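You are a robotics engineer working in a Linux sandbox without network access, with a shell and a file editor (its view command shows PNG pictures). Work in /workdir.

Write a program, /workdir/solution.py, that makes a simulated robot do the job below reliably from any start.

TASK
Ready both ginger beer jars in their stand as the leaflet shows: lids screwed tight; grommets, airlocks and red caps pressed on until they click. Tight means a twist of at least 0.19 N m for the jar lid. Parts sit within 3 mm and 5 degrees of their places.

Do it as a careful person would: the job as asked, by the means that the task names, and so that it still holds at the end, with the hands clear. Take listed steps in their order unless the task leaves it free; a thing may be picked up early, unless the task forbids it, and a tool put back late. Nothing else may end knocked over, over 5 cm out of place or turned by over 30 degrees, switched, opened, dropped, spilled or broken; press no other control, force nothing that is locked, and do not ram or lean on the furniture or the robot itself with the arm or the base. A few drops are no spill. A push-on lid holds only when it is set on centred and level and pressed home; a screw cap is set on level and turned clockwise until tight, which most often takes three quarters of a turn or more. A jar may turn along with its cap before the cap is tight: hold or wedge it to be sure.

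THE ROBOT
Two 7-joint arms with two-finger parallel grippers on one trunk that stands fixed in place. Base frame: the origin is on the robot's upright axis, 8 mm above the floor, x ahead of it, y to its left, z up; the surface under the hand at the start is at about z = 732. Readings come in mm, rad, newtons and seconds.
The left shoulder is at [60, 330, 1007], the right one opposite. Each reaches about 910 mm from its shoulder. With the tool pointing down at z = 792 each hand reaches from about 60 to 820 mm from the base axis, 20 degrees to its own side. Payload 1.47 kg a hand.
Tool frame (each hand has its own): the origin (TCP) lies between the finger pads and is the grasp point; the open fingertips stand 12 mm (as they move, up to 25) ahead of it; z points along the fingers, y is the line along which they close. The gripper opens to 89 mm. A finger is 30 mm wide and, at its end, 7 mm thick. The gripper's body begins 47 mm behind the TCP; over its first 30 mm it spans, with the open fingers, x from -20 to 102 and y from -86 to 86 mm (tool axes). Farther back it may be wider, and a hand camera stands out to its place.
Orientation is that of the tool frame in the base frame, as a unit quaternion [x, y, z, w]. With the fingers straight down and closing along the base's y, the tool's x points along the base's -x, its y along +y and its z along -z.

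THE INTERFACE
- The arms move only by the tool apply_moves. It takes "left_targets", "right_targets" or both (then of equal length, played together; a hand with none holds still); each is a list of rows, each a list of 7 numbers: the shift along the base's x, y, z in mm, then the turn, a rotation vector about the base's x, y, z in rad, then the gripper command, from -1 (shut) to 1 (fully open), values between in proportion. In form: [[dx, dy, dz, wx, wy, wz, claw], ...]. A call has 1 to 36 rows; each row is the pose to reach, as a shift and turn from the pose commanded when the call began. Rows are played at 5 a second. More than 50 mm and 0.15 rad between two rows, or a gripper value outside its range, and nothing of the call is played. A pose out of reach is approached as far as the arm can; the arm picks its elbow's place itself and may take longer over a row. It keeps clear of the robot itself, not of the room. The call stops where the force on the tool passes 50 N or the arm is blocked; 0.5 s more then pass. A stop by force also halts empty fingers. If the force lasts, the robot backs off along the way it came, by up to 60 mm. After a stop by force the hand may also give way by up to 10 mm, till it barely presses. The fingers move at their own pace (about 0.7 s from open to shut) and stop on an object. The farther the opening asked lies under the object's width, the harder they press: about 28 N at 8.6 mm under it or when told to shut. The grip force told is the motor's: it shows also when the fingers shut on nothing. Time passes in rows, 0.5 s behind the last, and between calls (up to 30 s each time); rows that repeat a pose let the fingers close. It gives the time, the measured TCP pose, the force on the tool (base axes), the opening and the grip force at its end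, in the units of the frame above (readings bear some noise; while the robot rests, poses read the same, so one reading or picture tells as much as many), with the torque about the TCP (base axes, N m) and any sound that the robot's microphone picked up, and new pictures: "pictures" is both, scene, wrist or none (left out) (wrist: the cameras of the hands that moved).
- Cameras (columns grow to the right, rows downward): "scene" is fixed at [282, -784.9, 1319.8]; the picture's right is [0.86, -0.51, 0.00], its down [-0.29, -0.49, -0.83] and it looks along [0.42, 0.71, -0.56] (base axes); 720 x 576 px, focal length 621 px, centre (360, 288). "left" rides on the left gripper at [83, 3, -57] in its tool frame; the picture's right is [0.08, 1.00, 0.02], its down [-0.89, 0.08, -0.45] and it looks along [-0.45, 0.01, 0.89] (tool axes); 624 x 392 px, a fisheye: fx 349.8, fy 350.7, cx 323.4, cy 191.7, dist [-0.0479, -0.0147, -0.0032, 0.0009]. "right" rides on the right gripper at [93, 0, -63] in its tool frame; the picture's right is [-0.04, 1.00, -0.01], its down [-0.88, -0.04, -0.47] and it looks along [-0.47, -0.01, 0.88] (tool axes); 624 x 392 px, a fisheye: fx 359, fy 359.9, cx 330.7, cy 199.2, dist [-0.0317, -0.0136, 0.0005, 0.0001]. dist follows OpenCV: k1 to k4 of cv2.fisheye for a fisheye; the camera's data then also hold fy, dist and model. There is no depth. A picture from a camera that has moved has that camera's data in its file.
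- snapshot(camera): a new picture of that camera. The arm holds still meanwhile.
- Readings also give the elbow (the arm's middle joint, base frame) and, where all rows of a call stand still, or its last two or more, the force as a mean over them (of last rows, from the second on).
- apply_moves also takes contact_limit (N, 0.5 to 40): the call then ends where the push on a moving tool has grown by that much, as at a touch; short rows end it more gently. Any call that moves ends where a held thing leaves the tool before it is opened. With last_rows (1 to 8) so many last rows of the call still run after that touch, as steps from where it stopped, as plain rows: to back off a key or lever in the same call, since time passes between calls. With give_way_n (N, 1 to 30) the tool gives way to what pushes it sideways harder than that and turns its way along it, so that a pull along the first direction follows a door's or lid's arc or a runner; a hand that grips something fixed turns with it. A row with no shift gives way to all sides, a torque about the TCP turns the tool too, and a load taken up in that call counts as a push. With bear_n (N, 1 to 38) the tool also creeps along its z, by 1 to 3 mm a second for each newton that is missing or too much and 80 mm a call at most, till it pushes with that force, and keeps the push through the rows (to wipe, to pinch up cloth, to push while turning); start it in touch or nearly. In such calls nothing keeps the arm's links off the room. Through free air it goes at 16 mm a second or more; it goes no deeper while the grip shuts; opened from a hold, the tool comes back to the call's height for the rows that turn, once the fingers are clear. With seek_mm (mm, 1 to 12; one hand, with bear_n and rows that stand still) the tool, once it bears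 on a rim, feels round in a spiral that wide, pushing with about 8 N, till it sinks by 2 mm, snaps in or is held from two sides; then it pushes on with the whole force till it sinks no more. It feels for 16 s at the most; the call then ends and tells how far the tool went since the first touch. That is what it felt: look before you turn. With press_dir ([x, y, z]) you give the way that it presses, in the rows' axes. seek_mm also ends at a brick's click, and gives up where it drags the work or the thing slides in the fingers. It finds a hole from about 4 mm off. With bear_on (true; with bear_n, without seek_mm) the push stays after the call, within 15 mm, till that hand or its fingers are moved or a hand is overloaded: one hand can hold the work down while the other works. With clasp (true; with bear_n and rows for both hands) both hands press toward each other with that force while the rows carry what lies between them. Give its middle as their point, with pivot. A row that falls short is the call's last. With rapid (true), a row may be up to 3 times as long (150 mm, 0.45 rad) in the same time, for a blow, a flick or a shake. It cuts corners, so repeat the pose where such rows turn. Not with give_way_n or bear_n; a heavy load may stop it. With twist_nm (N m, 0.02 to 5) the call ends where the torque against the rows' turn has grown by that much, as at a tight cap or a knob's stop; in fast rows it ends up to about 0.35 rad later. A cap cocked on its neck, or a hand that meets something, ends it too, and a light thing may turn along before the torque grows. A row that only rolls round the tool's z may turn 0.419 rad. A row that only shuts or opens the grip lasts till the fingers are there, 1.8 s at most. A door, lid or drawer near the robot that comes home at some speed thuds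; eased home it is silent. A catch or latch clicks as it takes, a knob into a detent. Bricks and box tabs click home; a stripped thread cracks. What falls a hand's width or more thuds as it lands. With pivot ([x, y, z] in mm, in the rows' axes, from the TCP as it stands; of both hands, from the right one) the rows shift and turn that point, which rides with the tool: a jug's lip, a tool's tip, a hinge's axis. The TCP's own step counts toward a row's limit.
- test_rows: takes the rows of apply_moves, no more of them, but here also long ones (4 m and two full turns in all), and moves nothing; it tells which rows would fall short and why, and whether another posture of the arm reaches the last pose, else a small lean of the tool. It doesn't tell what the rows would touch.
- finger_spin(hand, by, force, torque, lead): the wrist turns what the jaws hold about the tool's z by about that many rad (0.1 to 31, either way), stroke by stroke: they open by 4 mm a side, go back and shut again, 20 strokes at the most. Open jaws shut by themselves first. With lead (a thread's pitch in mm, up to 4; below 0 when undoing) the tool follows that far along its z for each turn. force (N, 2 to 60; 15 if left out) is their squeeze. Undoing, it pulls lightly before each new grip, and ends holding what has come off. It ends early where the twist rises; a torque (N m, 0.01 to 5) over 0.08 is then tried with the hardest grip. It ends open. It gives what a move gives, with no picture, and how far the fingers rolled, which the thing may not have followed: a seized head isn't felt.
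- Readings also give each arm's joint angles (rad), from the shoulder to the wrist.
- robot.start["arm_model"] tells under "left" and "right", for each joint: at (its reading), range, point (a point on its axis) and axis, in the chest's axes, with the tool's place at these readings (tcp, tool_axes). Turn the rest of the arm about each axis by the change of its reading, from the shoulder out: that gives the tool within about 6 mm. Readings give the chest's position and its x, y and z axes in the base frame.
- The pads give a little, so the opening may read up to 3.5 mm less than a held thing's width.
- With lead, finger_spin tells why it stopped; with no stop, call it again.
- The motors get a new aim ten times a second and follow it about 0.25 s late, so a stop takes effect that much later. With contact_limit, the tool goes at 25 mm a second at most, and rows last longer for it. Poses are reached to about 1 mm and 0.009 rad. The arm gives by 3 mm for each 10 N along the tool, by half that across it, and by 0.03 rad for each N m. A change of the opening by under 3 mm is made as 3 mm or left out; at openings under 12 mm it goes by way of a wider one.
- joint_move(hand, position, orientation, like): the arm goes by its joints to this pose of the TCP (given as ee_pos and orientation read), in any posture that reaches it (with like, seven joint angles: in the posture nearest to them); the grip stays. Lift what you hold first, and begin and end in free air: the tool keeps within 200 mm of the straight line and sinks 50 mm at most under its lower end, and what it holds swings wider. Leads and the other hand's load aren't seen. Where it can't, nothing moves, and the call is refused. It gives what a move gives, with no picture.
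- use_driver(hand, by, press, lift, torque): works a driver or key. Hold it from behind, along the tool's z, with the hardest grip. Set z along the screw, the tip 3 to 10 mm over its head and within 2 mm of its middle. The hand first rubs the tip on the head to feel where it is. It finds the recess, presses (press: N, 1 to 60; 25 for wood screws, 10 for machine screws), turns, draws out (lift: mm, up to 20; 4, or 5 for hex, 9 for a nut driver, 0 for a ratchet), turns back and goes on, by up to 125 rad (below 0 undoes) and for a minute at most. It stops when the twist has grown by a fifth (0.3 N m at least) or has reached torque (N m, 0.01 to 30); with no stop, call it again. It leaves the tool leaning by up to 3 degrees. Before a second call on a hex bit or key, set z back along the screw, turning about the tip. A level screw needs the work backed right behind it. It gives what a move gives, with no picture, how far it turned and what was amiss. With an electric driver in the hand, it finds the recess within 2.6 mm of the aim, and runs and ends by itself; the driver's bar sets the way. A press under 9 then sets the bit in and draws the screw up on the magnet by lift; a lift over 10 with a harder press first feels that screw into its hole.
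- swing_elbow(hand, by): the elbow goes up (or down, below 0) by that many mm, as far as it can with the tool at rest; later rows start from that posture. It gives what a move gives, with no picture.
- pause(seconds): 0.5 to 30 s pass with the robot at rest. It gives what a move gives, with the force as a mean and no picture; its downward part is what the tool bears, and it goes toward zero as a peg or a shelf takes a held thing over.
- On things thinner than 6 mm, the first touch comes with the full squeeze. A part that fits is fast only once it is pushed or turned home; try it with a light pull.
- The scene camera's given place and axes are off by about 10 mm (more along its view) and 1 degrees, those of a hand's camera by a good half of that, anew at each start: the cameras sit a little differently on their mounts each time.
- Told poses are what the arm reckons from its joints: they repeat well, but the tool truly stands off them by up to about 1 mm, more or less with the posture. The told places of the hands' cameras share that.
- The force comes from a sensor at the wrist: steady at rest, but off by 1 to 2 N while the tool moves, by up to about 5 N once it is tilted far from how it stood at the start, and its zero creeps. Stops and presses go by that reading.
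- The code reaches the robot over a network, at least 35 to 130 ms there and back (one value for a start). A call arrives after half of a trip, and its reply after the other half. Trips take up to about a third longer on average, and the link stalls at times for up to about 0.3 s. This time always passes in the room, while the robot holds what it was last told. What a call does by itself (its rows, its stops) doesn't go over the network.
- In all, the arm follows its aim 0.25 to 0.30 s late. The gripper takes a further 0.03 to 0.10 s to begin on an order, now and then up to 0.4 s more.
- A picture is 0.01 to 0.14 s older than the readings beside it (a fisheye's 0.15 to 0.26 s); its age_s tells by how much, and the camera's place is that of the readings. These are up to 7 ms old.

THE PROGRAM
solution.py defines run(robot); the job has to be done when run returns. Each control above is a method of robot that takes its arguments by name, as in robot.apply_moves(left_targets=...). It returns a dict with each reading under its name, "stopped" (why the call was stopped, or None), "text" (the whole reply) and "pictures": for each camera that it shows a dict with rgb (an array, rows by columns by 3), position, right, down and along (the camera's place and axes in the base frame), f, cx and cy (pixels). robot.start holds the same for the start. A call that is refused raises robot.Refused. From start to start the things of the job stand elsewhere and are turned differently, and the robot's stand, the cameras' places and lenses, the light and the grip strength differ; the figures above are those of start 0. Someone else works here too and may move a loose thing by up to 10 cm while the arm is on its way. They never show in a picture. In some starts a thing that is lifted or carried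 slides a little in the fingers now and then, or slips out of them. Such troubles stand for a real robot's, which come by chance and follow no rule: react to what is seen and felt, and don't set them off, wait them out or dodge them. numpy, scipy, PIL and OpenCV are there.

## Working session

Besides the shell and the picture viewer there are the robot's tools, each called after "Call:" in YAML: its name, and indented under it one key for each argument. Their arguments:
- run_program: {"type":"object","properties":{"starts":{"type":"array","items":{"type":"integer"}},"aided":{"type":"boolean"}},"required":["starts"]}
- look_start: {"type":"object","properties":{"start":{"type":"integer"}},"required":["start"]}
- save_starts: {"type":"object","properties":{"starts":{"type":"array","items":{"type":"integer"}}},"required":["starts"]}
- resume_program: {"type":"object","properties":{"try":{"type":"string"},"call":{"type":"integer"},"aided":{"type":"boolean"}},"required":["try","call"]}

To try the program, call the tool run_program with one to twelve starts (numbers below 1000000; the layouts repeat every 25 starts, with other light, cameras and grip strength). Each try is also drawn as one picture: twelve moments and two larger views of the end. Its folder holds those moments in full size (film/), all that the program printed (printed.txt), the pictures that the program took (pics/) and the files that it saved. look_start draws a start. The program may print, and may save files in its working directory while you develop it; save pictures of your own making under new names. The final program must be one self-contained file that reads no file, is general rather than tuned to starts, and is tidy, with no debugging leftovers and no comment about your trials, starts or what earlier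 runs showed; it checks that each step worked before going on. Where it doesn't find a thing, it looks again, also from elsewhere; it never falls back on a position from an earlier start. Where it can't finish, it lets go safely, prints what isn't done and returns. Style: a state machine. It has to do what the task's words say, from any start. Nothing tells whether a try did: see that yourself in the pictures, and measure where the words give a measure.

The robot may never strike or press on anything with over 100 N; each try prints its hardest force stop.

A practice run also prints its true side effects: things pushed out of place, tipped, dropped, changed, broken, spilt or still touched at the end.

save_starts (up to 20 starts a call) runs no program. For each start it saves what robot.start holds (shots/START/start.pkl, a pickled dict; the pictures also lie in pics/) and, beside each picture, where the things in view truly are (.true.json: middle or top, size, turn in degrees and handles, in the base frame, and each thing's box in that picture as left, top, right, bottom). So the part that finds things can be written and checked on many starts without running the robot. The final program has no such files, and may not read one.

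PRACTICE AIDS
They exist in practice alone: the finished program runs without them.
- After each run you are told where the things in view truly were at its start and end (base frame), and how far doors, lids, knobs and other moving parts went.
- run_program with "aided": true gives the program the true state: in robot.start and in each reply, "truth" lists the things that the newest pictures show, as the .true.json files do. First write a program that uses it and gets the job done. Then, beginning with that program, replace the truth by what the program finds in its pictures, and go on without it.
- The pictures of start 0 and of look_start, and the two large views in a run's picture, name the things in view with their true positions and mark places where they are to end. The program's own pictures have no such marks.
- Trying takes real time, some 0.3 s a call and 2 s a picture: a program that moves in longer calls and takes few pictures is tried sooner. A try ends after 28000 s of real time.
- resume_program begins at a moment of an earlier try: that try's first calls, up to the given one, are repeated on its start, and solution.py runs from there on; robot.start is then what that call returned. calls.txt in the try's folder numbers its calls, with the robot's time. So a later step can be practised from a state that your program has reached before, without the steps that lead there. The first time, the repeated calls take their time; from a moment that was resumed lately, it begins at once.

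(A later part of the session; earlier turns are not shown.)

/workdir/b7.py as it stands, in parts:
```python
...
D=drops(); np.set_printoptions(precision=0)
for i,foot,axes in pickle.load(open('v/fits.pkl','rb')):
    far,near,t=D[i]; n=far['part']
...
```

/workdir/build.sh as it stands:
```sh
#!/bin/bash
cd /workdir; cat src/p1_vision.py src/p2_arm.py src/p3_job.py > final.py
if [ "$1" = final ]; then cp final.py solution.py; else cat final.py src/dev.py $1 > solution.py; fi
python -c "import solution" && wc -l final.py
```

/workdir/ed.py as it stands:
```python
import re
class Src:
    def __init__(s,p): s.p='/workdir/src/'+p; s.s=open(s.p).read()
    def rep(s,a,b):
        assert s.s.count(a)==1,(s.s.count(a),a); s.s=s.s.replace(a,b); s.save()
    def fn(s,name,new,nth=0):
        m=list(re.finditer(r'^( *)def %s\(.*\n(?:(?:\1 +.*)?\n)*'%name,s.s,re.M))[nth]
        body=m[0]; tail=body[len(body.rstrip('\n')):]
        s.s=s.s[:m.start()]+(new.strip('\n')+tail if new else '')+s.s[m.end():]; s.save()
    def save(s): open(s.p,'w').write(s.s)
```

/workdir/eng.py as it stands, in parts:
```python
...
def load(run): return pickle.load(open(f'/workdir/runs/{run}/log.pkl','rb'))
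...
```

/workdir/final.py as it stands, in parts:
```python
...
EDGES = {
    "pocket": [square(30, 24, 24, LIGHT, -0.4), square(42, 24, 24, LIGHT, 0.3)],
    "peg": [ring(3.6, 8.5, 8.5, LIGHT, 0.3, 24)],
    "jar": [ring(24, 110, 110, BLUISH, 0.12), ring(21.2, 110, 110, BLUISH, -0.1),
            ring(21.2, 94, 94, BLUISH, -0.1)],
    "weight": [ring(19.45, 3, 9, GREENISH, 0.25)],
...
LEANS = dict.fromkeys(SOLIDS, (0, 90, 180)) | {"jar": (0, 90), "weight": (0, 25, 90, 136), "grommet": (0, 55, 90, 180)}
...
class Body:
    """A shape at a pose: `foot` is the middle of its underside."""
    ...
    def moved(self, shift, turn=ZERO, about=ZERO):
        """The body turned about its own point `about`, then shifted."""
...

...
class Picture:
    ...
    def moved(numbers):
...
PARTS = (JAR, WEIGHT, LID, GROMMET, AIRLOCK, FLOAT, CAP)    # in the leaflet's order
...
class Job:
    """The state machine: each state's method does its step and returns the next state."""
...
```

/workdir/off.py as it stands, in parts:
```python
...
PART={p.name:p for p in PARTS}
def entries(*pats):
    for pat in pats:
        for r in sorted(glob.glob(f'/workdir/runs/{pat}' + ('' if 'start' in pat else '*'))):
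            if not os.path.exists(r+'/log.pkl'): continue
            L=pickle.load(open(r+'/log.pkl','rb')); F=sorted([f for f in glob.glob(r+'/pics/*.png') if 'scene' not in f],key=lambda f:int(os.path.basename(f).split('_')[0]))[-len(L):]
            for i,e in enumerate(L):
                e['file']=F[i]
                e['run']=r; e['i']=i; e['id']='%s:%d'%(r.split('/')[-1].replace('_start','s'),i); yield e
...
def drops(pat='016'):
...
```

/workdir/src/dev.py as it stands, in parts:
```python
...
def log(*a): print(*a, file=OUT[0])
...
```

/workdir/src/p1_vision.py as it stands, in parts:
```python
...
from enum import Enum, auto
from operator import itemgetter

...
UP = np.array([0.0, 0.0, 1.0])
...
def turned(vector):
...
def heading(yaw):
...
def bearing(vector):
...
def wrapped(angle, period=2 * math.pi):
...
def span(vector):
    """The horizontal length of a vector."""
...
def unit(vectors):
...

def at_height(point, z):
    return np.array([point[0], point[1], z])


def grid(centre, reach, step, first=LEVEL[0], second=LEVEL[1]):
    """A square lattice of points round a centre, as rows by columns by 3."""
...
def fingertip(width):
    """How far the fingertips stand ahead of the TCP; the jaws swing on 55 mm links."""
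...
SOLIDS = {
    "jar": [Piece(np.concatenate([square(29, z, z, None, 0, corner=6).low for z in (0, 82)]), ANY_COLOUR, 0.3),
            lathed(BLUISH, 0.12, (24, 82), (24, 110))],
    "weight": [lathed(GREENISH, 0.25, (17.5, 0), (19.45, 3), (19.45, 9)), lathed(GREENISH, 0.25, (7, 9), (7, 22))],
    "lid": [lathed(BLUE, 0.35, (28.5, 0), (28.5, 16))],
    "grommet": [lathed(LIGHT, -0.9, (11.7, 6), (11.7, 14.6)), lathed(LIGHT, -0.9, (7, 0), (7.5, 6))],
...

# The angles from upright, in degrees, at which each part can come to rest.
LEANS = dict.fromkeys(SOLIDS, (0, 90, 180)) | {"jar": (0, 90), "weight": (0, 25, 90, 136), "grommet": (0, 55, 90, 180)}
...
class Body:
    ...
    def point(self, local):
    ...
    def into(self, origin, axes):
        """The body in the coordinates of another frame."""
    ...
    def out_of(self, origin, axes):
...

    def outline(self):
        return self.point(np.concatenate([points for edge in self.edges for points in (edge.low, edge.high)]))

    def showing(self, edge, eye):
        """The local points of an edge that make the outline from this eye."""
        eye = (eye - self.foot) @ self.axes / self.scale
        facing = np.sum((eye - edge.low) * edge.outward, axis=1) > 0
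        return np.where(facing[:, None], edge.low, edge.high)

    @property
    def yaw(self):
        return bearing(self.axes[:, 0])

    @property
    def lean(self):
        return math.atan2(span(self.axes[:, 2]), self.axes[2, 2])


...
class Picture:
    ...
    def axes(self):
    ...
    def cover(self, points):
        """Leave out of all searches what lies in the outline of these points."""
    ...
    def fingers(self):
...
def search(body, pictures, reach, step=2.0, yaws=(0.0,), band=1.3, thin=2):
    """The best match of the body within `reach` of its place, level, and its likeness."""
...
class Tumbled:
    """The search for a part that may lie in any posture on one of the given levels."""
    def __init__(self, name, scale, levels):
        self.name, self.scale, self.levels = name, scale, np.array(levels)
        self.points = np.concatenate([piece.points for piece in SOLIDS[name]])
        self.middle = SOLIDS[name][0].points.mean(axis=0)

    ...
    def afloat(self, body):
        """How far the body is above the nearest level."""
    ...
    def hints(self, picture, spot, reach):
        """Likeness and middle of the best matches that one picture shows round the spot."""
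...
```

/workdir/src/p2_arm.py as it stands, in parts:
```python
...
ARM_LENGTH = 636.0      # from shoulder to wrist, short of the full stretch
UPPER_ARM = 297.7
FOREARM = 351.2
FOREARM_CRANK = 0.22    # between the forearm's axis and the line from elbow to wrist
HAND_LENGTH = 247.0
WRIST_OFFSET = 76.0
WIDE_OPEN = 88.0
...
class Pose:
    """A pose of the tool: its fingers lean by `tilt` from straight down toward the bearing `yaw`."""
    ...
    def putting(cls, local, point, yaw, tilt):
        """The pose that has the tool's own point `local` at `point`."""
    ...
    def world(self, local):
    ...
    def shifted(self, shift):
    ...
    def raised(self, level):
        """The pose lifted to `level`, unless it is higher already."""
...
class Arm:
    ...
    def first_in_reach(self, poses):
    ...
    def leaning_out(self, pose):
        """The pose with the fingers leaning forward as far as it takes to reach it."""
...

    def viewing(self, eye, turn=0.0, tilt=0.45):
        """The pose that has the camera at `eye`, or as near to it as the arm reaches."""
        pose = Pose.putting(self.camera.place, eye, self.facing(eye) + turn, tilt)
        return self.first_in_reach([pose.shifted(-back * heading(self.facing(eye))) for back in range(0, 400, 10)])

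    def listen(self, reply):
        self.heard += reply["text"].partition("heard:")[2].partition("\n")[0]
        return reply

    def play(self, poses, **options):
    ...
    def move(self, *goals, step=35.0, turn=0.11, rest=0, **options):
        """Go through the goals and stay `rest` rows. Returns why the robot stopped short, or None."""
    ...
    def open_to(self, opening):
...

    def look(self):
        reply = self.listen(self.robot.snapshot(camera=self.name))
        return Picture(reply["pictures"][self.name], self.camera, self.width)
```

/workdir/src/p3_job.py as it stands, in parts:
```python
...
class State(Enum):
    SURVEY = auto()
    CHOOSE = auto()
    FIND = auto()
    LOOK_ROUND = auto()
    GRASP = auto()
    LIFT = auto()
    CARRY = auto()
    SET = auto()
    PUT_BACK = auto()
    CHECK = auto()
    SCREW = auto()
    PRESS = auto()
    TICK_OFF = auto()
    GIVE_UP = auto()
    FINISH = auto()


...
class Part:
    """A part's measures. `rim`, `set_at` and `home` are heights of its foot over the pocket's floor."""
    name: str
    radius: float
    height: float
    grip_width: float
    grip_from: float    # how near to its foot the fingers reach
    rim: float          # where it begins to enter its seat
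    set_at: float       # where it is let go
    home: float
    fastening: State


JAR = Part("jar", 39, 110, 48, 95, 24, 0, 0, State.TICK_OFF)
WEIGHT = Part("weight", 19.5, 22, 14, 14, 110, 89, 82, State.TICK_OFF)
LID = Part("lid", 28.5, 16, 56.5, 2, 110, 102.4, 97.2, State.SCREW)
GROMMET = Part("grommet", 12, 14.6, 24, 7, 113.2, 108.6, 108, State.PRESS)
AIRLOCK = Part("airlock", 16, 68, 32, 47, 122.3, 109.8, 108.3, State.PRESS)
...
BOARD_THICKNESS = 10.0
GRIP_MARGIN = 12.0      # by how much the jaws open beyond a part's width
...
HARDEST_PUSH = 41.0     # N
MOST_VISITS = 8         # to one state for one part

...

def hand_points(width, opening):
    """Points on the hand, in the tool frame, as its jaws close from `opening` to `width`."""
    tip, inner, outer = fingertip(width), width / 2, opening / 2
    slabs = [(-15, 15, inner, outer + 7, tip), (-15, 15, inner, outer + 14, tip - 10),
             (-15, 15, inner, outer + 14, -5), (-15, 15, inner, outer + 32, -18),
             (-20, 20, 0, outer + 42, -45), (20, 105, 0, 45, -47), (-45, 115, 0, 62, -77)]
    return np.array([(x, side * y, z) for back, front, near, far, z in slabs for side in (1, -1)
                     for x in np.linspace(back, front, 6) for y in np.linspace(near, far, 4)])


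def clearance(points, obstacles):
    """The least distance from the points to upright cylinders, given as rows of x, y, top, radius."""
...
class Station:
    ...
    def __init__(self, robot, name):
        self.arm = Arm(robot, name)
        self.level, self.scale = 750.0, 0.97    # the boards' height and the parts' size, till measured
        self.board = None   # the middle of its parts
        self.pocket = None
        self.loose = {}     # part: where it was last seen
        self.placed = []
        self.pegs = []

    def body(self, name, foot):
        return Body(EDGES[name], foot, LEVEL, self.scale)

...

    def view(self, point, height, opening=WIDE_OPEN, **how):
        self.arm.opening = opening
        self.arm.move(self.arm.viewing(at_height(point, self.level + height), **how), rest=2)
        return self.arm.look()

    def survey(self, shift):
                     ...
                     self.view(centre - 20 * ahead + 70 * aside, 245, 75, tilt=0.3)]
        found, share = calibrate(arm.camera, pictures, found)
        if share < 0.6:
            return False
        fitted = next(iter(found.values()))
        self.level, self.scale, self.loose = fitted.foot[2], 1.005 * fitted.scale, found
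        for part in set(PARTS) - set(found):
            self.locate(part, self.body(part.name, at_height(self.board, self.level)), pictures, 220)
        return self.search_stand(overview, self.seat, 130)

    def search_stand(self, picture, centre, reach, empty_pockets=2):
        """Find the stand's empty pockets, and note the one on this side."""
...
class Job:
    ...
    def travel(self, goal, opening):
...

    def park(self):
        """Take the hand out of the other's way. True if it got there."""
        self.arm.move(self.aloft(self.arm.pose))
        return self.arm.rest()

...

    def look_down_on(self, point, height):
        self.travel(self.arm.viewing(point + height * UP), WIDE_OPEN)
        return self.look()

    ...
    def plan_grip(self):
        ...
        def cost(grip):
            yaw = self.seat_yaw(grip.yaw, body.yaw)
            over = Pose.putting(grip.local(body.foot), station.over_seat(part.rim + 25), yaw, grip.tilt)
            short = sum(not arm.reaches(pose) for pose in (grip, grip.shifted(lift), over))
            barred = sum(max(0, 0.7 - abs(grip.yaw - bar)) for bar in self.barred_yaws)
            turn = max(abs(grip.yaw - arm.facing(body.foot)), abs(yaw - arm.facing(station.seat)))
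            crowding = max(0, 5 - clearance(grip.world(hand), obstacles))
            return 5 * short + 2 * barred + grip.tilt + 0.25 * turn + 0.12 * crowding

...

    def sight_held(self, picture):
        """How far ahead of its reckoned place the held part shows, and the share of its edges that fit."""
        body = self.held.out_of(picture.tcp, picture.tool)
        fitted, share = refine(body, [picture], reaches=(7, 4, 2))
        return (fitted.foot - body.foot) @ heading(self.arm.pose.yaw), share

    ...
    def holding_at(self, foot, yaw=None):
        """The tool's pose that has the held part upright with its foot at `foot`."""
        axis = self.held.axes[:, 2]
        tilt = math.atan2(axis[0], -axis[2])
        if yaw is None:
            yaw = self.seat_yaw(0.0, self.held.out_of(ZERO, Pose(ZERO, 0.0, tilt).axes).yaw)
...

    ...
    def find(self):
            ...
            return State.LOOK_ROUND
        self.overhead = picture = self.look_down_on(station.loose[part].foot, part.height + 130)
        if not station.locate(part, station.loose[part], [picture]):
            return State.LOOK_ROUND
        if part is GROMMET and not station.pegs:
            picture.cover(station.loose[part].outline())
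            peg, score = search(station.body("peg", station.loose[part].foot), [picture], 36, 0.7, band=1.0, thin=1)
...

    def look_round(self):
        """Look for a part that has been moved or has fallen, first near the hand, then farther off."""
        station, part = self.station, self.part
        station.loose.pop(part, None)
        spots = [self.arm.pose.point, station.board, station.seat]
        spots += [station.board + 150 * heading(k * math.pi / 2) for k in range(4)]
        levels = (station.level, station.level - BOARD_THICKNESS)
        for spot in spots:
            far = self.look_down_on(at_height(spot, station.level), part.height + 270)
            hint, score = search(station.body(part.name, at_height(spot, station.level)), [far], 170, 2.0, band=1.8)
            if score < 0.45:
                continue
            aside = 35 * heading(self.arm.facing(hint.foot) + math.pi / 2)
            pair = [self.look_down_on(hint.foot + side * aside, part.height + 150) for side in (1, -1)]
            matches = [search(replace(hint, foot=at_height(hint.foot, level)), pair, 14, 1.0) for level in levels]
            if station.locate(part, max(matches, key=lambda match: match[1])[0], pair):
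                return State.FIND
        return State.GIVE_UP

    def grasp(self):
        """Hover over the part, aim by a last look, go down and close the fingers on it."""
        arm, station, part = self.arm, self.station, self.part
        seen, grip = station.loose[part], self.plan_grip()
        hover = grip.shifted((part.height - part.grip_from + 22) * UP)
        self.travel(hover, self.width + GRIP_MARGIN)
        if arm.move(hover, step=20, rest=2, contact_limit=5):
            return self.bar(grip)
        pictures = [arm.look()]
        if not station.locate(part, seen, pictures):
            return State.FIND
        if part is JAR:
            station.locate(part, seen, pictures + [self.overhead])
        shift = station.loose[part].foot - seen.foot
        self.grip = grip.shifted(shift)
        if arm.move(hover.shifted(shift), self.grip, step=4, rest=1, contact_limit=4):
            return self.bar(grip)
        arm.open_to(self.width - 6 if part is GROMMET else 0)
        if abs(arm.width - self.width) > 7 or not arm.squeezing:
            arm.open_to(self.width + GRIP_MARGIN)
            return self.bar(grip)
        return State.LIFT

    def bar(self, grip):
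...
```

```bash
cd /workdir && cat > e1.py <<'E'
from ed import Src
a=Src('p2_arm.py')
a.fn('supple','')
a.fn('reaches','''
    def strain(self, pose):
        """With the elbow straight up: the stretch from shoulder to wrist, and the wrist's bend and roll."""
        side, _, along = pose.axes.T
        outer = heading(self.facing(pose.point))
        for _ in range(3):
            wrist = pose.point - HAND_LENGTH * along - WRIST_OFFSET * outer - self.shoulder
            stretch = np.linalg.norm(wrist)
            corner = math.acos(min(1.0, (stretch ** 2 + FOREARM ** 2 - UPPER_ARM ** 2) / (2 * stretch * FOREARM)))
            slope = math.asin(wrist[2] / stretch) - corner - FOREARM_CRANK
            forearm = math.cos(slope) * heading(bearing(wrist)) + math.sin(slope) * UP
            outer = unit(forearm - (forearm @ along) * along)
        return stretch, angle_between(forearm, along), angle_between(outer, side)

    def reaches(self, pose):
        return self.strain(pose)[0] < ARM_LENGTH

    def at_ease(self, pose):
        """Whether the arm reaches the pose with no need to swing its elbow outward."""
        stretch, bend, roll = self.strain(pose)
        inward = -pose.axes[:, 2] @ heading(self.outward(pose.point))
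        return stretch < ARM_LENGTH and bend > 0.35 and roll < 2.8 and inward < 0.3
''')
a.rep('''    def strain(''','''    def outward(self, point):
        return self.facing(point) + self.side * math.pi / 2

    def strain(''')
a.fn('viewing','''
    def viewing(self, eye, turn=0.0, tilt=0.45):
        """The pose that has the camera at `eye`, or as near to it as the arm reaches."""
        pose = Pose.putting(self.camera.place, eye, self.facing(eye) + turn, tilt)
        _, bend, roll = self.strain(pose)
        if tilt > 0.2 and (bend < 0.35 or roll > 2.8):
            return self.viewing(eye, turn, tilt - 0.05)
        return self.first_in_reach([pose.shifted(-back * heading(self.facing(eye))) for back in range(0, 400, 10)])
''')
s=Src('p1_vision.py')
s.rep('''def at_height(''','''def angle_between(one, other):
    return math.acos(np.clip(one @ other, -1, 1))


def at_height(''')
s.rep("return math.atan2(span(self.axes[:, 2]), self.axes[2, 2])","return angle_between(self.axes[:, 2], UP)")
s.fn('shows','')
s.rep('''    def outline(self):
        return self.point(np.concatenate([points for edge in self.edges for points in (edge.low, edge.high)]))

''','')
s.rep('''# The angles from upright''','''SKINS = {name: np.concatenate([piece.points for piece in pieces]) for name, pieces in SOLIDS.items()}

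# The angles from upright''')
s.rep("self.points = np.concatenate([piece.points for piece in SOLIDS[name]])","self.points = SKINS[name]")

j=Src('p3_job.py')
j.rep("    GRASP = auto()\n","    TURN_UP = auto()\n    GRASP = auto()\n")
j.rep('''    rim: float          # where''','''    waist: float        # where it is held when it has fallen over
    rim: float          # where''')
j.rep('''    fastening: State

''','''    fastening: State

    @property
    def skin(self):
        return SKINS[self.name]

''')
for n,g,w in (('jar','95',68),('weight','14',6),('lid','2',8),('grommet','7',9.5),('airlock','47',52),('float','21',17),('cap','2',6.3)):
    import re
    m=re.search(r'Part\("%s", [\d.]+, [\d.]+, [\d.]+, %s, '%(n,g),j.s); j.rep(m[0],m[0]+'%s, '%w)
j.rep('''MOST_VISITS = 8         #''','''BACKWARD = -0.58        # how far the fingers can lean back, with the camera just above the board
FLAT = 1.12             # how far they can lean forward
MOST_VISITS = 10        #''')
j.rep('''def hand_points(''','''def pinching(part, body, floor, yaw, tilt):
    """The pose for taking a fallen part by its waist, clear of the floor, and its width between the jaws."""
    waist, across = body.point(part.waist * UP), heading(yaw - math.pi / 2)
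    sides = (body.point(part.skin) - waist) @ across
    depth = np.clip(0.35 * part.radius, 4.5, 13)
    room = waist[2] - floor - 2 - depth * math.cos(tilt)
    inset = np.clip(room / max(abs(math.sin(tilt)), 0.1), 3, 15)
    local = ((inset - 15) * np.sign(tilt), -(sides.max() + sides.min()) / 2, fingertip(np.ptp(sides)) - depth)
    lift = max(0, inset * abs(math.sin(tilt)) - room)
    return Pose.putting(local, waist + lift * UP, yaw, tilt), np.ptp(sides)


def upright_tilt(held):
    """The tilt of the tool at which a part, given in the tool frame, stands upright."""
    return math.atan2(held.axes[0, 2], -held.axes[2, 2])


def hand_points(''')
j.rep("(-45, 115, 0, 62, -77)]\n","(-45, 115, 0, 62, -77)]\n    slabs += [(-50, 50, 0, 55, z) for z in range(-115, -270, -38)]\n")
j.rep('''        axis = self.held.axes[:, 2]
        tilt = math.atan2(axis[0], -axis[2])
''','''        tilt = upright_tilt(self.held)
''')
j.rep('''        self.pegs = []

''','''        self.pegs = []
        self.holders = []   # where the peg and the socket of the board may be, as obstacles

''')
j.rep('''        return self.search_stand(overview, self.seat, 130)''','''        self.board = np.mean([body.foot for body in self.loose.values()], axis=0)
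        self.holders = [(*(self.loose[part].foot + 13 * UP), 32.0) for part in (GROMMET, AIRLOCK) if part in self.loose]
        return self.search_stand(overview, self.seat, 130)''')
j.rep("picture.cover(station.loose[part].outline())","picture.cover(station.loose[part].point(part.skin))")
j.fn('aloft','''
    def safe_level(self):
        """The height at which the empty hand is above all that stands on the bench."""
        return max([self.station.level + JAR.height] + [top for _, _, top, _ in self.obstacles()]) + 45

    def aloft(self, pose):
        return self.arm.leaning_out(pose.raised(self.safe_level()))
''')
j.rep('''    def park(self):''','''    def wheel_to(self, goal, level):
        """Rise to `level` and go above the goal, turning the hand while it hangs straight over the board."""
        arm, board = self.arm, self.station.board
        hub = at_height(arm.shoulder + min(span(board - arm.shoulder), 600) * heading(arm.facing(board)), level)
        return arm.move(arm.pose.raised(level), Pose(hub, arm.pose.yaw, 0.0), Pose(hub, goal.yaw, 0.0),
                        goal.raised(level), step=20)

    def park(self):''')
j.fn('look','''
    def look(self):
        """A picture without the other side's jar and its twin of the part."""
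        picture, other = self.arm.look(), self.other
        if other.placed:
            corners = [(x, y, z) for x in (-31, 31) for y in (-31, 31) for z in (JAR.rim, JAR.height)]
            picture.cover(other.pocket.point(corners))
        if self.part in other.loose:
            picture.cover(other.loose[self.part].point(self.part.skin))
        return picture
''')
j.fn('look_down_on','''
    def look_for_stray(self, eye, turn=0.0):
        """A picture without all that is known, taken from no farther out than the board reaches."""
        beyond = max(0, (eye - self.station.board)[1] * self.arm.side - 100)
        self.travel(self.arm.viewing(eye - (0, beyond * self.arm.side, 0), turn), 15)
        picture = self.arm.look()
        for station in self.stations:
            for points in station.known_things():
                picture.cover(points)
        return picture
''')
j.rep('''    def view(self,''','''    def known_things(self):
        """Points on each thing whose place is known."""
        yield from (body.point(part.skin) for part, body in self.loose.items())
        yield from (self.pocket.point(part.skin + part.home * UP) for part in self.placed)
        if self.pocket:
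            yield self.pocket.point([(x, y, z) for x in (-44, 44) for y in (-44, 44) for z in (-13, JAR.rim)])

    def view(self,''')
j.rep('''        self.overhead = picture = self.look_down_on(station.loose[part].foot, part.height + 130)
''','''        self.travel(self.arm.viewing(station.loose[part].foot + (part.height + 130) * UP), WIDE_OPEN)
        self.overhead = picture = self.look()
''')
j.rep('''    def sight_held(''','''    def hardship(self, pose, points, obstacles):
        """How ill a pose suits the arm, and how near these points on the hand come to other things there."""
        arm = self.arm
        turn = abs(pose.yaw - arm.facing(pose.point))
        unfit = turn > 2.7 or not (arm.at_ease(pose) and arm.reaches(pose.raised(self.safe_level() + 25)))
        return 5 * unfit + 0.05 * turn + 0.3 * max(0, 4 - clearance(pose.world(points), obstacles))

    def work_place(self):
        """A spot on the board with room to turn the part up, and the bearing in which the fingers lean there."""
        arm, station = self.arm, self.station
        obstacles = np.array([*self.obstacles(), *station.holders])
        hand = hand_points(self.width, self.width + 20)

        def cost(place):
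            spot, yaw = place
            poses = [Pose.putting((0, 0, 20), spot + 14 * UP, *way)
                     for way in ((yaw, FLAT), (yaw - arm.side * math.pi, BACKWARD))]
            room = min(clearance(spot[None] - 100 * UP, obstacles), 60)
            askew = abs(yaw - arm.outward(spot))
            return sum(self.hardship(pose, hand, obstacles) for pose in poses) - 0.04 * room + 0.3 * askew

        spots = [spot for spot in grid(station.board, 80, 20).reshape(-1, 3) if span(spot - station.board) < 85]
        return min(((spot, arm.outward(spot) + turn) for spot in spots for turn in np.linspace(-0.6, 0.6, 7)), key=cost)

    def plan_turn(self):
        """The grip, its width and the pose for setting down that bring a fallen part nearest to standing.

        The fingers can pitch a part by about a quarter turn, if its top points the way
        that they come from. Where they can't, it is first laid so on a free spot.
        """
        arm, station, part = self.arm, self.station, self.part
        body, obstacles = station.loose[part], self.obstacles()
        floor = max(station.level - BOARD_THICKNESS, body.point(part.skin)[:, 2].min())
        floor = station.level if abs(floor - station.level) < 7 else floor
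        spot, leaning = self.work_place()
        ways = 4 if part is JAR or math.sin(body.lean) > 0.2 else 12
        plans = []
        for yaw, tilt in product(bearing(body.axes[:, 1]) + np.arange(ways) * 2 * math.pi / ways,
                                 (BACKWARD, -0.5, -0.2, 0.0, 0.2, 0.45, 1.04, FLAT)):
            facing = arm.facing(body.foot)
            grip, width = pinching(part, body, floor, facing + wrapped(yaw - facing), tilt)
            held, hand = body.into(grip.point, grip.axes), hand_points(width, width + GRIP_MARGIN)
            if 0.2 < abs(held.axes[1, 2]) < 0.95 or width + GRIP_MARGIN > WIDE_OPEN:
                continue
            taking = self.hardship(grip, hand, obstacles) + self.barred(grip) + 0.2 * abs(tilt)
            points = np.concatenate([hand[hand[:, 2] > 0], held.point(part.skin)])
            for pitched, turn in product({tilt, np.clip(upright_tilt(held), BACKWARD, FLAT), BACKWARD + FLAT - tilt},
                                         np.arange(-4, 2) * math.pi / 4):
                release = Pose.putting(held.point(part.waist * UP), spot, leaning + arm.side * turn, pitched)
                release = release.shifted((station.level - release.world(points)[:, 2].min()) * UP)
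                after = held.out_of(release.point, release.axes)
                fall = after.point(part.skin)[:, 2].min() - station.level
                left = after.lean + (after.lean > part.steady) * (1.2 + 0.6 * after.axes[:, 2] @ heading(leaning))
                plans.append((taking + self.hardship(release, hand, obstacles) + left + 0.03 * fall, grip, width, release))
        return min(plans, key=first)[1:]

    def barred(self, grip):
        return 2 * sum(max(0, 0.7 - abs(grip.yaw - bar)) for bar in self.barred_yaws)

    def close_on(self, width):
        """Close the fingers. True if they hold something of that width, else they open again."""
        arm = self.arm
        arm.open_to(width - 6 if self.part is GROMMET else 0)
        if abs(arm.width - width) < 7 and arm.squeezing:
            return True
        arm.open_to(width + GRIP_MARGIN)
        return False

    def sight_held(''')
j.rep('''            barred = sum(max(0, 0.7 - abs(grip.yaw - bar)) for bar in self.barred_yaws)
''','')
j.rep("5 * short + 2 * barred +","5 * short + self.barred(grip) +")
j.rep('''        if arm.move(hover.shifted(shift), self.grip, step=4, rest=1, contact_limit=4):
            return self.bar(grip)
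        arm.open_to(self.width - 6 if part is GROMMET else 0)
        if abs(arm.width - self.width) > 7 or not arm.squeezing:
            arm.open_to(self.width + GRIP_MARGIN)
            return self.bar(grip)
''','''        if arm.move(hover.shifted(shift), self.grip, step=4, rest=1, contact_limit=4) or not self.close_on(self.width):
            return self.bar(grip)
''')
j.fn('look_round','''
    def look_round(self):
        """Look for a part that has been moved or has fallen, first near the hand, then farther off."""
        arm, station, part = self.arm, self.station, self.part
        station.loose.pop(part, None)
        stray = Tumbled(part.name, station.scale, (station.level, station.level - BOARD_THICKNESS))
        spots = [arm.pose.point, station.board, station.seat]
        spots += [(station.board + station.seat) / 2 + (ahead, 0, 0) for ahead in (-120, 120)]
        for spot in spots:
            far = self.look_for_stray(at_height(spot, station.level + 330))
            for promise, hint in stray.hints(far, far.eye, 210)[:2]:
                if promise < 0.45:
                    break
                plane = (1 + part.height / 250) * turned(arm.facing(hint) * UP)
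                near = [self.look_for_stray(hint + plane @ (ahead, aside, 125), turn * arm.side)
                        for ahead, aside, turn in ((-100, 0, 1.3), (20, 95, 0), (20, -95, 0))]
                score, body = stray.pose(near, hint)
                if score < 0.65:
                    continue
                stands = body.lean < 0.1 and abs(stray.afloat(body)) < 2.5
                station.loose[part] = station.body(part.name, body.foot - stray.afloat(body) * UP) if stands else body
                return State.FIND if stands else State.TURN_UP
        return State.GIVE_UP

    def turn_up(self):
        """Take a fallen part, bring it a step nearer to standing, and set it down on the board."""
        arm, part = self.arm, self.part
        grip, width, release = self.plan_turn()
        level = self.safe_level() + max(part.radius, part.waist)
        arm.opening = width + GRIP_MARGIN
        if (self.wheel_to(grip, self.safe_level()) or self.lower_to(grip, 0) or not self.close_on(width)):
            self.bar(grip)
        else:
            arm.load_width, self.barred_yaws = arm.width, []
            self.wheel_to(release, level)
            self.lower_to(release, 8)
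            arm.move(arm.measured)
            arm.open_to(width + GRIP_MARGIN)
        self.wheel_to(self.aloft(Pose(arm.pose.point, arm.facing(arm.pose.point), 0.2)), self.safe_level())
        return State.LOOK_ROUND
''')
j.rep('''    def park(self):''','''    def lower_to(self, goal, beyond):
        """Go down to the goal and so far beyond it. Returns why the hand stopped short, or None."""
        return (self.arm.move(goal.shifted(60 * UP), step=15, rest=2, contact_limit=6)
                or self.arm.move(goal.shifted(8 * UP), step=4, rest=2, contact_limit=4)
                or self.arm.move(goal.shifted(-beyond * UP), step=1.2, rest=1, contact_limit=3))

    def park(self):''')
j.rep('''    @property
    def skin(self):''','''    @property
    def steady(self):
        """The lean from which it comes to stand by itself."""
        return 0.85 if self.radius > 0.85 * self.height else 0.15

    @property
    def skin(self):''')
s.rep("from operator","from itertools import product\nfrom operator")
E
python e1.py; ./build.sh
```

```text
1530 final.py
```

```bash
cd /workdir && cat > e1.py <<'E'
from ed import Src
j=Src('p3_job.py')
j.fn('wheel_to','''
    def wheeling_level(self):
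        return self.safe_level() + self.part.waist + 10

    def wheel_to(self, goal):
        """Go to above the goal, turning the hand while it hangs straight over the board."""
        arm, board, level = self.arm, self.station.board, self.wheeling_level()
        hub = at_height(arm.shoulder + min(span(board - arm.shoulder), 600) * heading(arm.facing(board)), level)
        return arm.move(arm.pose.raised(level), Pose(hub, arm.pose.yaw, 0.0), Pose(hub, goal.yaw, 0.0),
                        goal.raised(level), step=20)
''')
j.rep("pose.raised(self.safe_level() + 25)","pose.raised(self.wheeling_level())")
j.fn('turn_up','''
    def turn_up(self):
        """Take a fallen part, bring it a step nearer to standing, and set it down on the board."""
        arm = self.arm
        grip, width, release = self.plan_turn()
        arm.opening = width + GRIP_MARGIN
        if self.wheel_to(grip) or self.lower_to(grip, 0) or not self.close_on(width):
            self.barred_yaws.append(grip.yaw)
            return State.LOOK_ROUND
        arm.load_width, self.barred_yaws = arm.width, []
        self.wheel_to(release)
        self.lower_to(release, 8)
        arm.move(arm.measured)
        arm.open_to(width + GRIP_MARGIN)
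        return State.LOOK_ROUND
''')
j.rep('''        for spot in spots:
            far =''','''        if not 0.1 < arm.pose.tilt < 0.9 or abs(arm.pose.yaw - arm.facing(arm.pose.point)) > 1.3:
            self.wheel_to(arm.viewing(at_height(spots[0], station.level + 330)))
        for spot in spots:
            far =''')
E
python e1.py; ./build.sh; cat > b9.py <<'E'
from off import *
import final,builtins
from multiprocessing import Pool
D=drops(); F=pickle.load(open('v/fits.pkl','rb'))
def mymin(*a,**k):
    r=builtins.min(*a,**k)
    if k.get('key') is first: mymin.c=r[0]
    return r
final.min=mymin
def one(f):
    i,foot,axes=f; far,near,t=D[i]; part=PART[far['part']]; b=Body(EDGES[part.name],foot,axes,far['scale'])
    if t['tilt']<10: return None
    class R: start=pickle.load(open('shots/%d/start.pkl'%(int(far['run'].split('start')[1])%25),'rb'))
    j=Job(R); E=pickle.load(open(far['run']+'/log.pkl','rb'))
    for st in j.stations:
        e=next(e for e in E if e['hand']==st.arm.name and e['state']=='find'); st.level,st.scale=e['level'],e['scale']; st.pocket=Body(EDGES['pocket'],*e['pocket'],st.scale)
        L={PART[n]:Body(EDGES[n],*v,st.scale) for n,v in e['loose'].items()}; st.board=np.mean([x.foot for x in L.values()],0); st.holders=[(*(L[p].foot+13*UP),32.) for p in(GROMMET,AIRLOCK) if p in L]
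        st.placed=list(PARTS[:PARTS.index(part)]); st.loose={p:x for p,x in L.items() if p not in st.placed}
        if st.arm.name==far['hand']: j.station=st
    j.part=part; st=j.station; s='%s %s %s t%d:'%(far['id'][3:],far['hand'][0],part.name,t['tilt']); t0=time.time()
    for k in range(5):
        st.loose[part]=b; g,w,r=j.plan_turn(); b=b.into(g.point,g.axes).out_of(r.point,r.axes); sd=j.arm.side
        s+=' [%.1f,%.1f>%.1f,%.1f c%.1f L%.0f]'%(sd*(g.yaw-j.arm.facing(g.point)),g.tilt,sd*(r.yaw-j.arm.facing(r.point)),r.tilt,mymin.c,math.degrees(b.lean))
        if b.lean<part.steady: break
        ln=min(LEANS[part.name],key=lambda l:abs(l-math.degrees(b.lean))); b=replace(b,axes=turned(bearing(b.axes[:,2])*UP)@turned((0,math.radians(ln),0))); b=b.moved((st.level-b.point(part.skin)[:,2].min())*UP)
    return s+(' %.0fs'%((time.time()-t0)/(k+1)) if i<3 else '')
for s in Pool(2).map(one,F):
    if s: print(s)
E
timeout 575 python b9.py
```

```text
1533 final.pymultiprocessing.pool.RemoteTraceback: 
"""
Traceback (most recent call last):
  File "/workdir/b9.py", line 22, in one
    st.loose[part]=b; g,w,r=j.plan_turn(); b=b.into(g.point,g.axes).out_of(r.point,r.axes); sd=j.arm.side
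                            ~~~~~~~~~~~^^
  File "/workdir/final.py", line 1220, in plan_turn
    return min(plans, key=first)[1:]
           ~~~^^^^^^^^^^^^^^^^^^
  File "/workdir/b9.py", line 6, in mymin
    r=builtins.min(*a,**k)
ValueError: min() iterable argument is empty
"""

The above exception was the direct cause of the following exception:

Traceback (most recent call last):
  File "/workdir/b9.py", line 27, in <module>
    for s in Pool(2).map(one,F):
             ~~~~~~~~~~~^^^^^^^
ValueError: min() iterable argument is empty
```

```bash
cd /workdir && cat > e1.py <<'E'
from ed import Src
j=Src('p3_job.py')
j.rep('''        ways = 4 if part is JAR or math.sin(body.lean) > 0.2 else 12
''','''        lies = math.sin(body.lean) > 0.19
        yaws = bearing(body.axes[:, 2 if lies else 1]) + np.radians(range(0, 360, 90 if lies or part is JAR else 30))
''')
j.rep('''product(bearing(body.axes[:, 1]) + np.arange(ways) * 2 * math.pi / ways,
                                 (BACKWARD''','''product(yaws, (BACKWARD''')
E
python e1.py; ./build.sh; timeout 575 python b9.py
```

```text
1533 final.py
s0:22 l airlock t90: [-0.5,0.5>0.2,0.1 c2.5 L89] [1.8,0.0>1.0,0.0 c2.3 L90] [-2.2,-0.5>1.0,1.1 c0.3 L0] 1s
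s13:54 r airlock t66: [-1.6,-0.2>0.6,0.9 c0.2 L0]
s15:20 l airlock t90: [-2.0,0.0>-0.2,0.0 c2.3 L91] [-1.8,-0.5>0.6,1.1 c0.2 L0]
s15:56 r airlock t90: [-1.6,0.0>0.4,0.0 c2.7 L91] [2.0,0.5>1.2,0.1 c2.1 L69] [-2.0,-0.5>0.4,1.1 c0.2 L0]
s18:40 r airlock t91: [-1.1,-0.6>1.0,1.0 c3.2 L0]
s5:17 l airlock t91: [-1.7,-0.5>0.4,1.1 c0.2 L0]
s5:54 r airlock t90: [-1.2,0.0>1.0,1.1 c2.0 L26] [-0.0,0.0>0.2,0.0 c0.0 L0]
s8:20 l airlock t90: [-1.3,-0.5>0.8,1.1 c0.2 L0]
s8:48 r airlock t90: [-1.7,-0.5>1.0,1.1 c0.2 L0]
s23:41 l cap t159: [-2.5,-0.6>0.6,1.1 c3.6 L83] [0.6,0.0>0.6,1.1 c0.6 L26]
s23:88 r cap t90: [0.9,1.1>0.2,-0.5 c0.5 L0]
s5:33 l cap t148: [-0.9,-0.5>0.4,1.0 c3.6 L92] [0.4,0.0>1.2,1.1 c0.6 L26]
s5:75 r cap t180: [1.1,1.1>-1.4,-0.6 c3.5 L83] [1.8,-0.2>1.0,1.1 c0.6 L14]
s0:62 r float t89: [-2.4,0.2>0.4,-0.6 c1.8 L42] [-0.1,0.0>0.4,0.0 c0.0 L0]
s11:27 l float t89: [2.0,-0.2>1.7,-0.2 c8.3 L89] [0.2,0.0>1.0,0.0 c2.2 L90] [1.0,1.0>-2.1,-0.5 c0.4 L0]
s11:66 r float t89: [0.4,0.0>1.0,1.1 c2.0 L26] [-0.1,0.0>0.2,0.0 c0.0 L0]
s13:26 l float t90: [-0.7,-0.2>0.6,1.1 c1.6 L13] [0.1,0.0>0.6,0.0 c0.0 L0]
s13:61 r float t89: [1.0,-0.2>1.4,1.1 c1.8 L15] [-0.2,0.0>-0.2,0.0 c0.0 L0]
s15:63 r float t180: [-1.2,-0.6>1.2,1.1 c3.7 L81] [1.2,-0.2>1.2,1.1 c1.8 L14] [0.1,0.0>0.4,0.0 c0.0 L0]
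s18:47 r float t89: [-1.3,0.2>0.2,-0.6 c1.8 L46] [0.2,0.0>0.2,-0.6 c1.9 L57] [0.2,0.0>0.2,-0.6 c1.9 L57] [0.2,0.0>0.2,-0.6 c1.9 L57] [0.2,0.0>0.2,-0.6 c1.9 L57]
s23:27 l float t89: [-2.6,1.1>-1.7,-0.5 c8.5 L0]
s23:74 r float t89: [-0.0,-0.2>1.0,1.1 c1.7 L15] [-0.1,0.0>0.2,0.0 c0.0 L0]
s5:61 r float t90: [-0.6,-0.2>1.0,1.1 c1.7 L13] [-0.1,0.0>0.2,0.0 c0.0 L0]
s8:27 l float t180: [-0.3,-0.6>0.8,1.1 c3.3 L81] [0.8,-0.2>0.8,1.1 c1.7 L14] [-0.3,0.0>0.0,0.0 c0.0 L0]
s8:55 r float t89: [1.4,-0.2>1.0,1.1 c1.7 L12] [-0.1,0.2>0.2,0.2 c0.1 L0]
s0:30 l grommet t180: [0.4,1.1>-2.1,-0.6 c3.8 L83] [1.0,0.0>1.0,1.1 c2.1 L26] [0.5,0.0>0.2,0.0 c0.0 L0] 2s
s0:69 r grommet t180: [1.3,1.1>0.2,-0.6 c2.7 L83] [0.2,0.0>0.2,-0.6 c1.9 L57] [0.2,0.0>0.2,-0.6 c1.5 L22] [0.2,0.0>0.2,0.0 c0.0 L0]
s11:73 r grommet t90: [-0.5,0.5>1.0,1.1 c2.7 L52] [1.0,0.0>1.0,1.0 c0.3 L0]
s15:70 r grommet t180: [1.1,1.1>-1.9,-0.6 c3.8 L83] [1.2,-0.2>1.2,1.1 c1.9 L14] [0.1,0.0>0.4,0.0 c0.0 L0]
s23:34 l grommet t90: [-0.0,0.0>1.4,0.0 c2.2 L90] [1.4,1.1>-1.7,-0.5 c0.5 L0]
s23:81 r grommet t180: [1.4,1.1>0.2,-0.6 c2.8 L83] [0.2,0.0>0.2,-0.6 c1.9 L57] [0.2,0.0>0.2,-0.6 c1.5 L22] [0.2,0.0>0.2,0.0 c0.0 L0]
s5:68 r grommet t180: [0.6,1.1>-1.1,-0.6 c3.6 L83] [1.9,-0.2>1.2,1.1 c2.0 L14] [0.1,0.0>0.4,0.0 c0.0 L0]
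s0:15 l jar t90: [2.3,1.1>-2.2,-0.4 c7.1 L0] 1s
s0:48 r jar t90: [2.4,-0.2>0.2,-0.6 c3.3 L68] [0.2,-0.2>0.2,-0.6 c2.4 L68] [0.2,-0.2>0.2,-0.6 c2.4 L68] [0.2,-0.2>0.2,-0.6 c2.4 L68] [0.2,-0.2>0.2,-0.6 c2.4 L68]
s18:63 r lid t180: [2.2,-0.2>1.0,1.1 c3.8 L104] [1.0,-0.2>1.0,1.1 c0.5 L14]
s5:89 r lid t180: [0.6,-0.2>1.0,1.1 c3.7 L104] [1.0,-0.2>1.0,1.1 c0.5 L14]
s8:73 r lid t180: [0.3,-0.5>0.6,1.1 c3.3 L87] [0.6,-0.2>0.6,1.1 c0.4 L14]
s0:83 r weight t136: [-0.6,0.2>0.2,-0.6 c2.4 L91] [0.2,0.0>0.2,-0.6 c1.9 L57] [0.2,0.0>0.2,-0.4 c0.2 L0]
s15:37 l weight t136: [-1.6,-0.6>1.2,1.1 c11.2 L39]
s15:78 r weight t27: [2.2,0.0>1.2,1.1 c8.4 L72] [1.2,-0.2>1.2,1.1 c0.6 L14]
s23:48 l weight t136: [-3.0,0.2>-0.6,0.3 c13.9 L128] [-0.6,0.2>-0.6,0.3 c3.5 L128] [-0.6,0.2>-0.6,0.3 c3.5 L128] [-0.6,0.2>-0.6,0.3 c3.5 L128] [-0.6,0.2>-0.6,0.3 c3.5 L128]
s8:39 l weight t90: [2.2,0.2>-0.2,0.2 c2.3 L90] [-1.8,-0.5>0.6,1.1 c0.5 L0]
s8:66 r weight t23: [0.3,-0.5>1.2,1.1 c0.9 L43]
```

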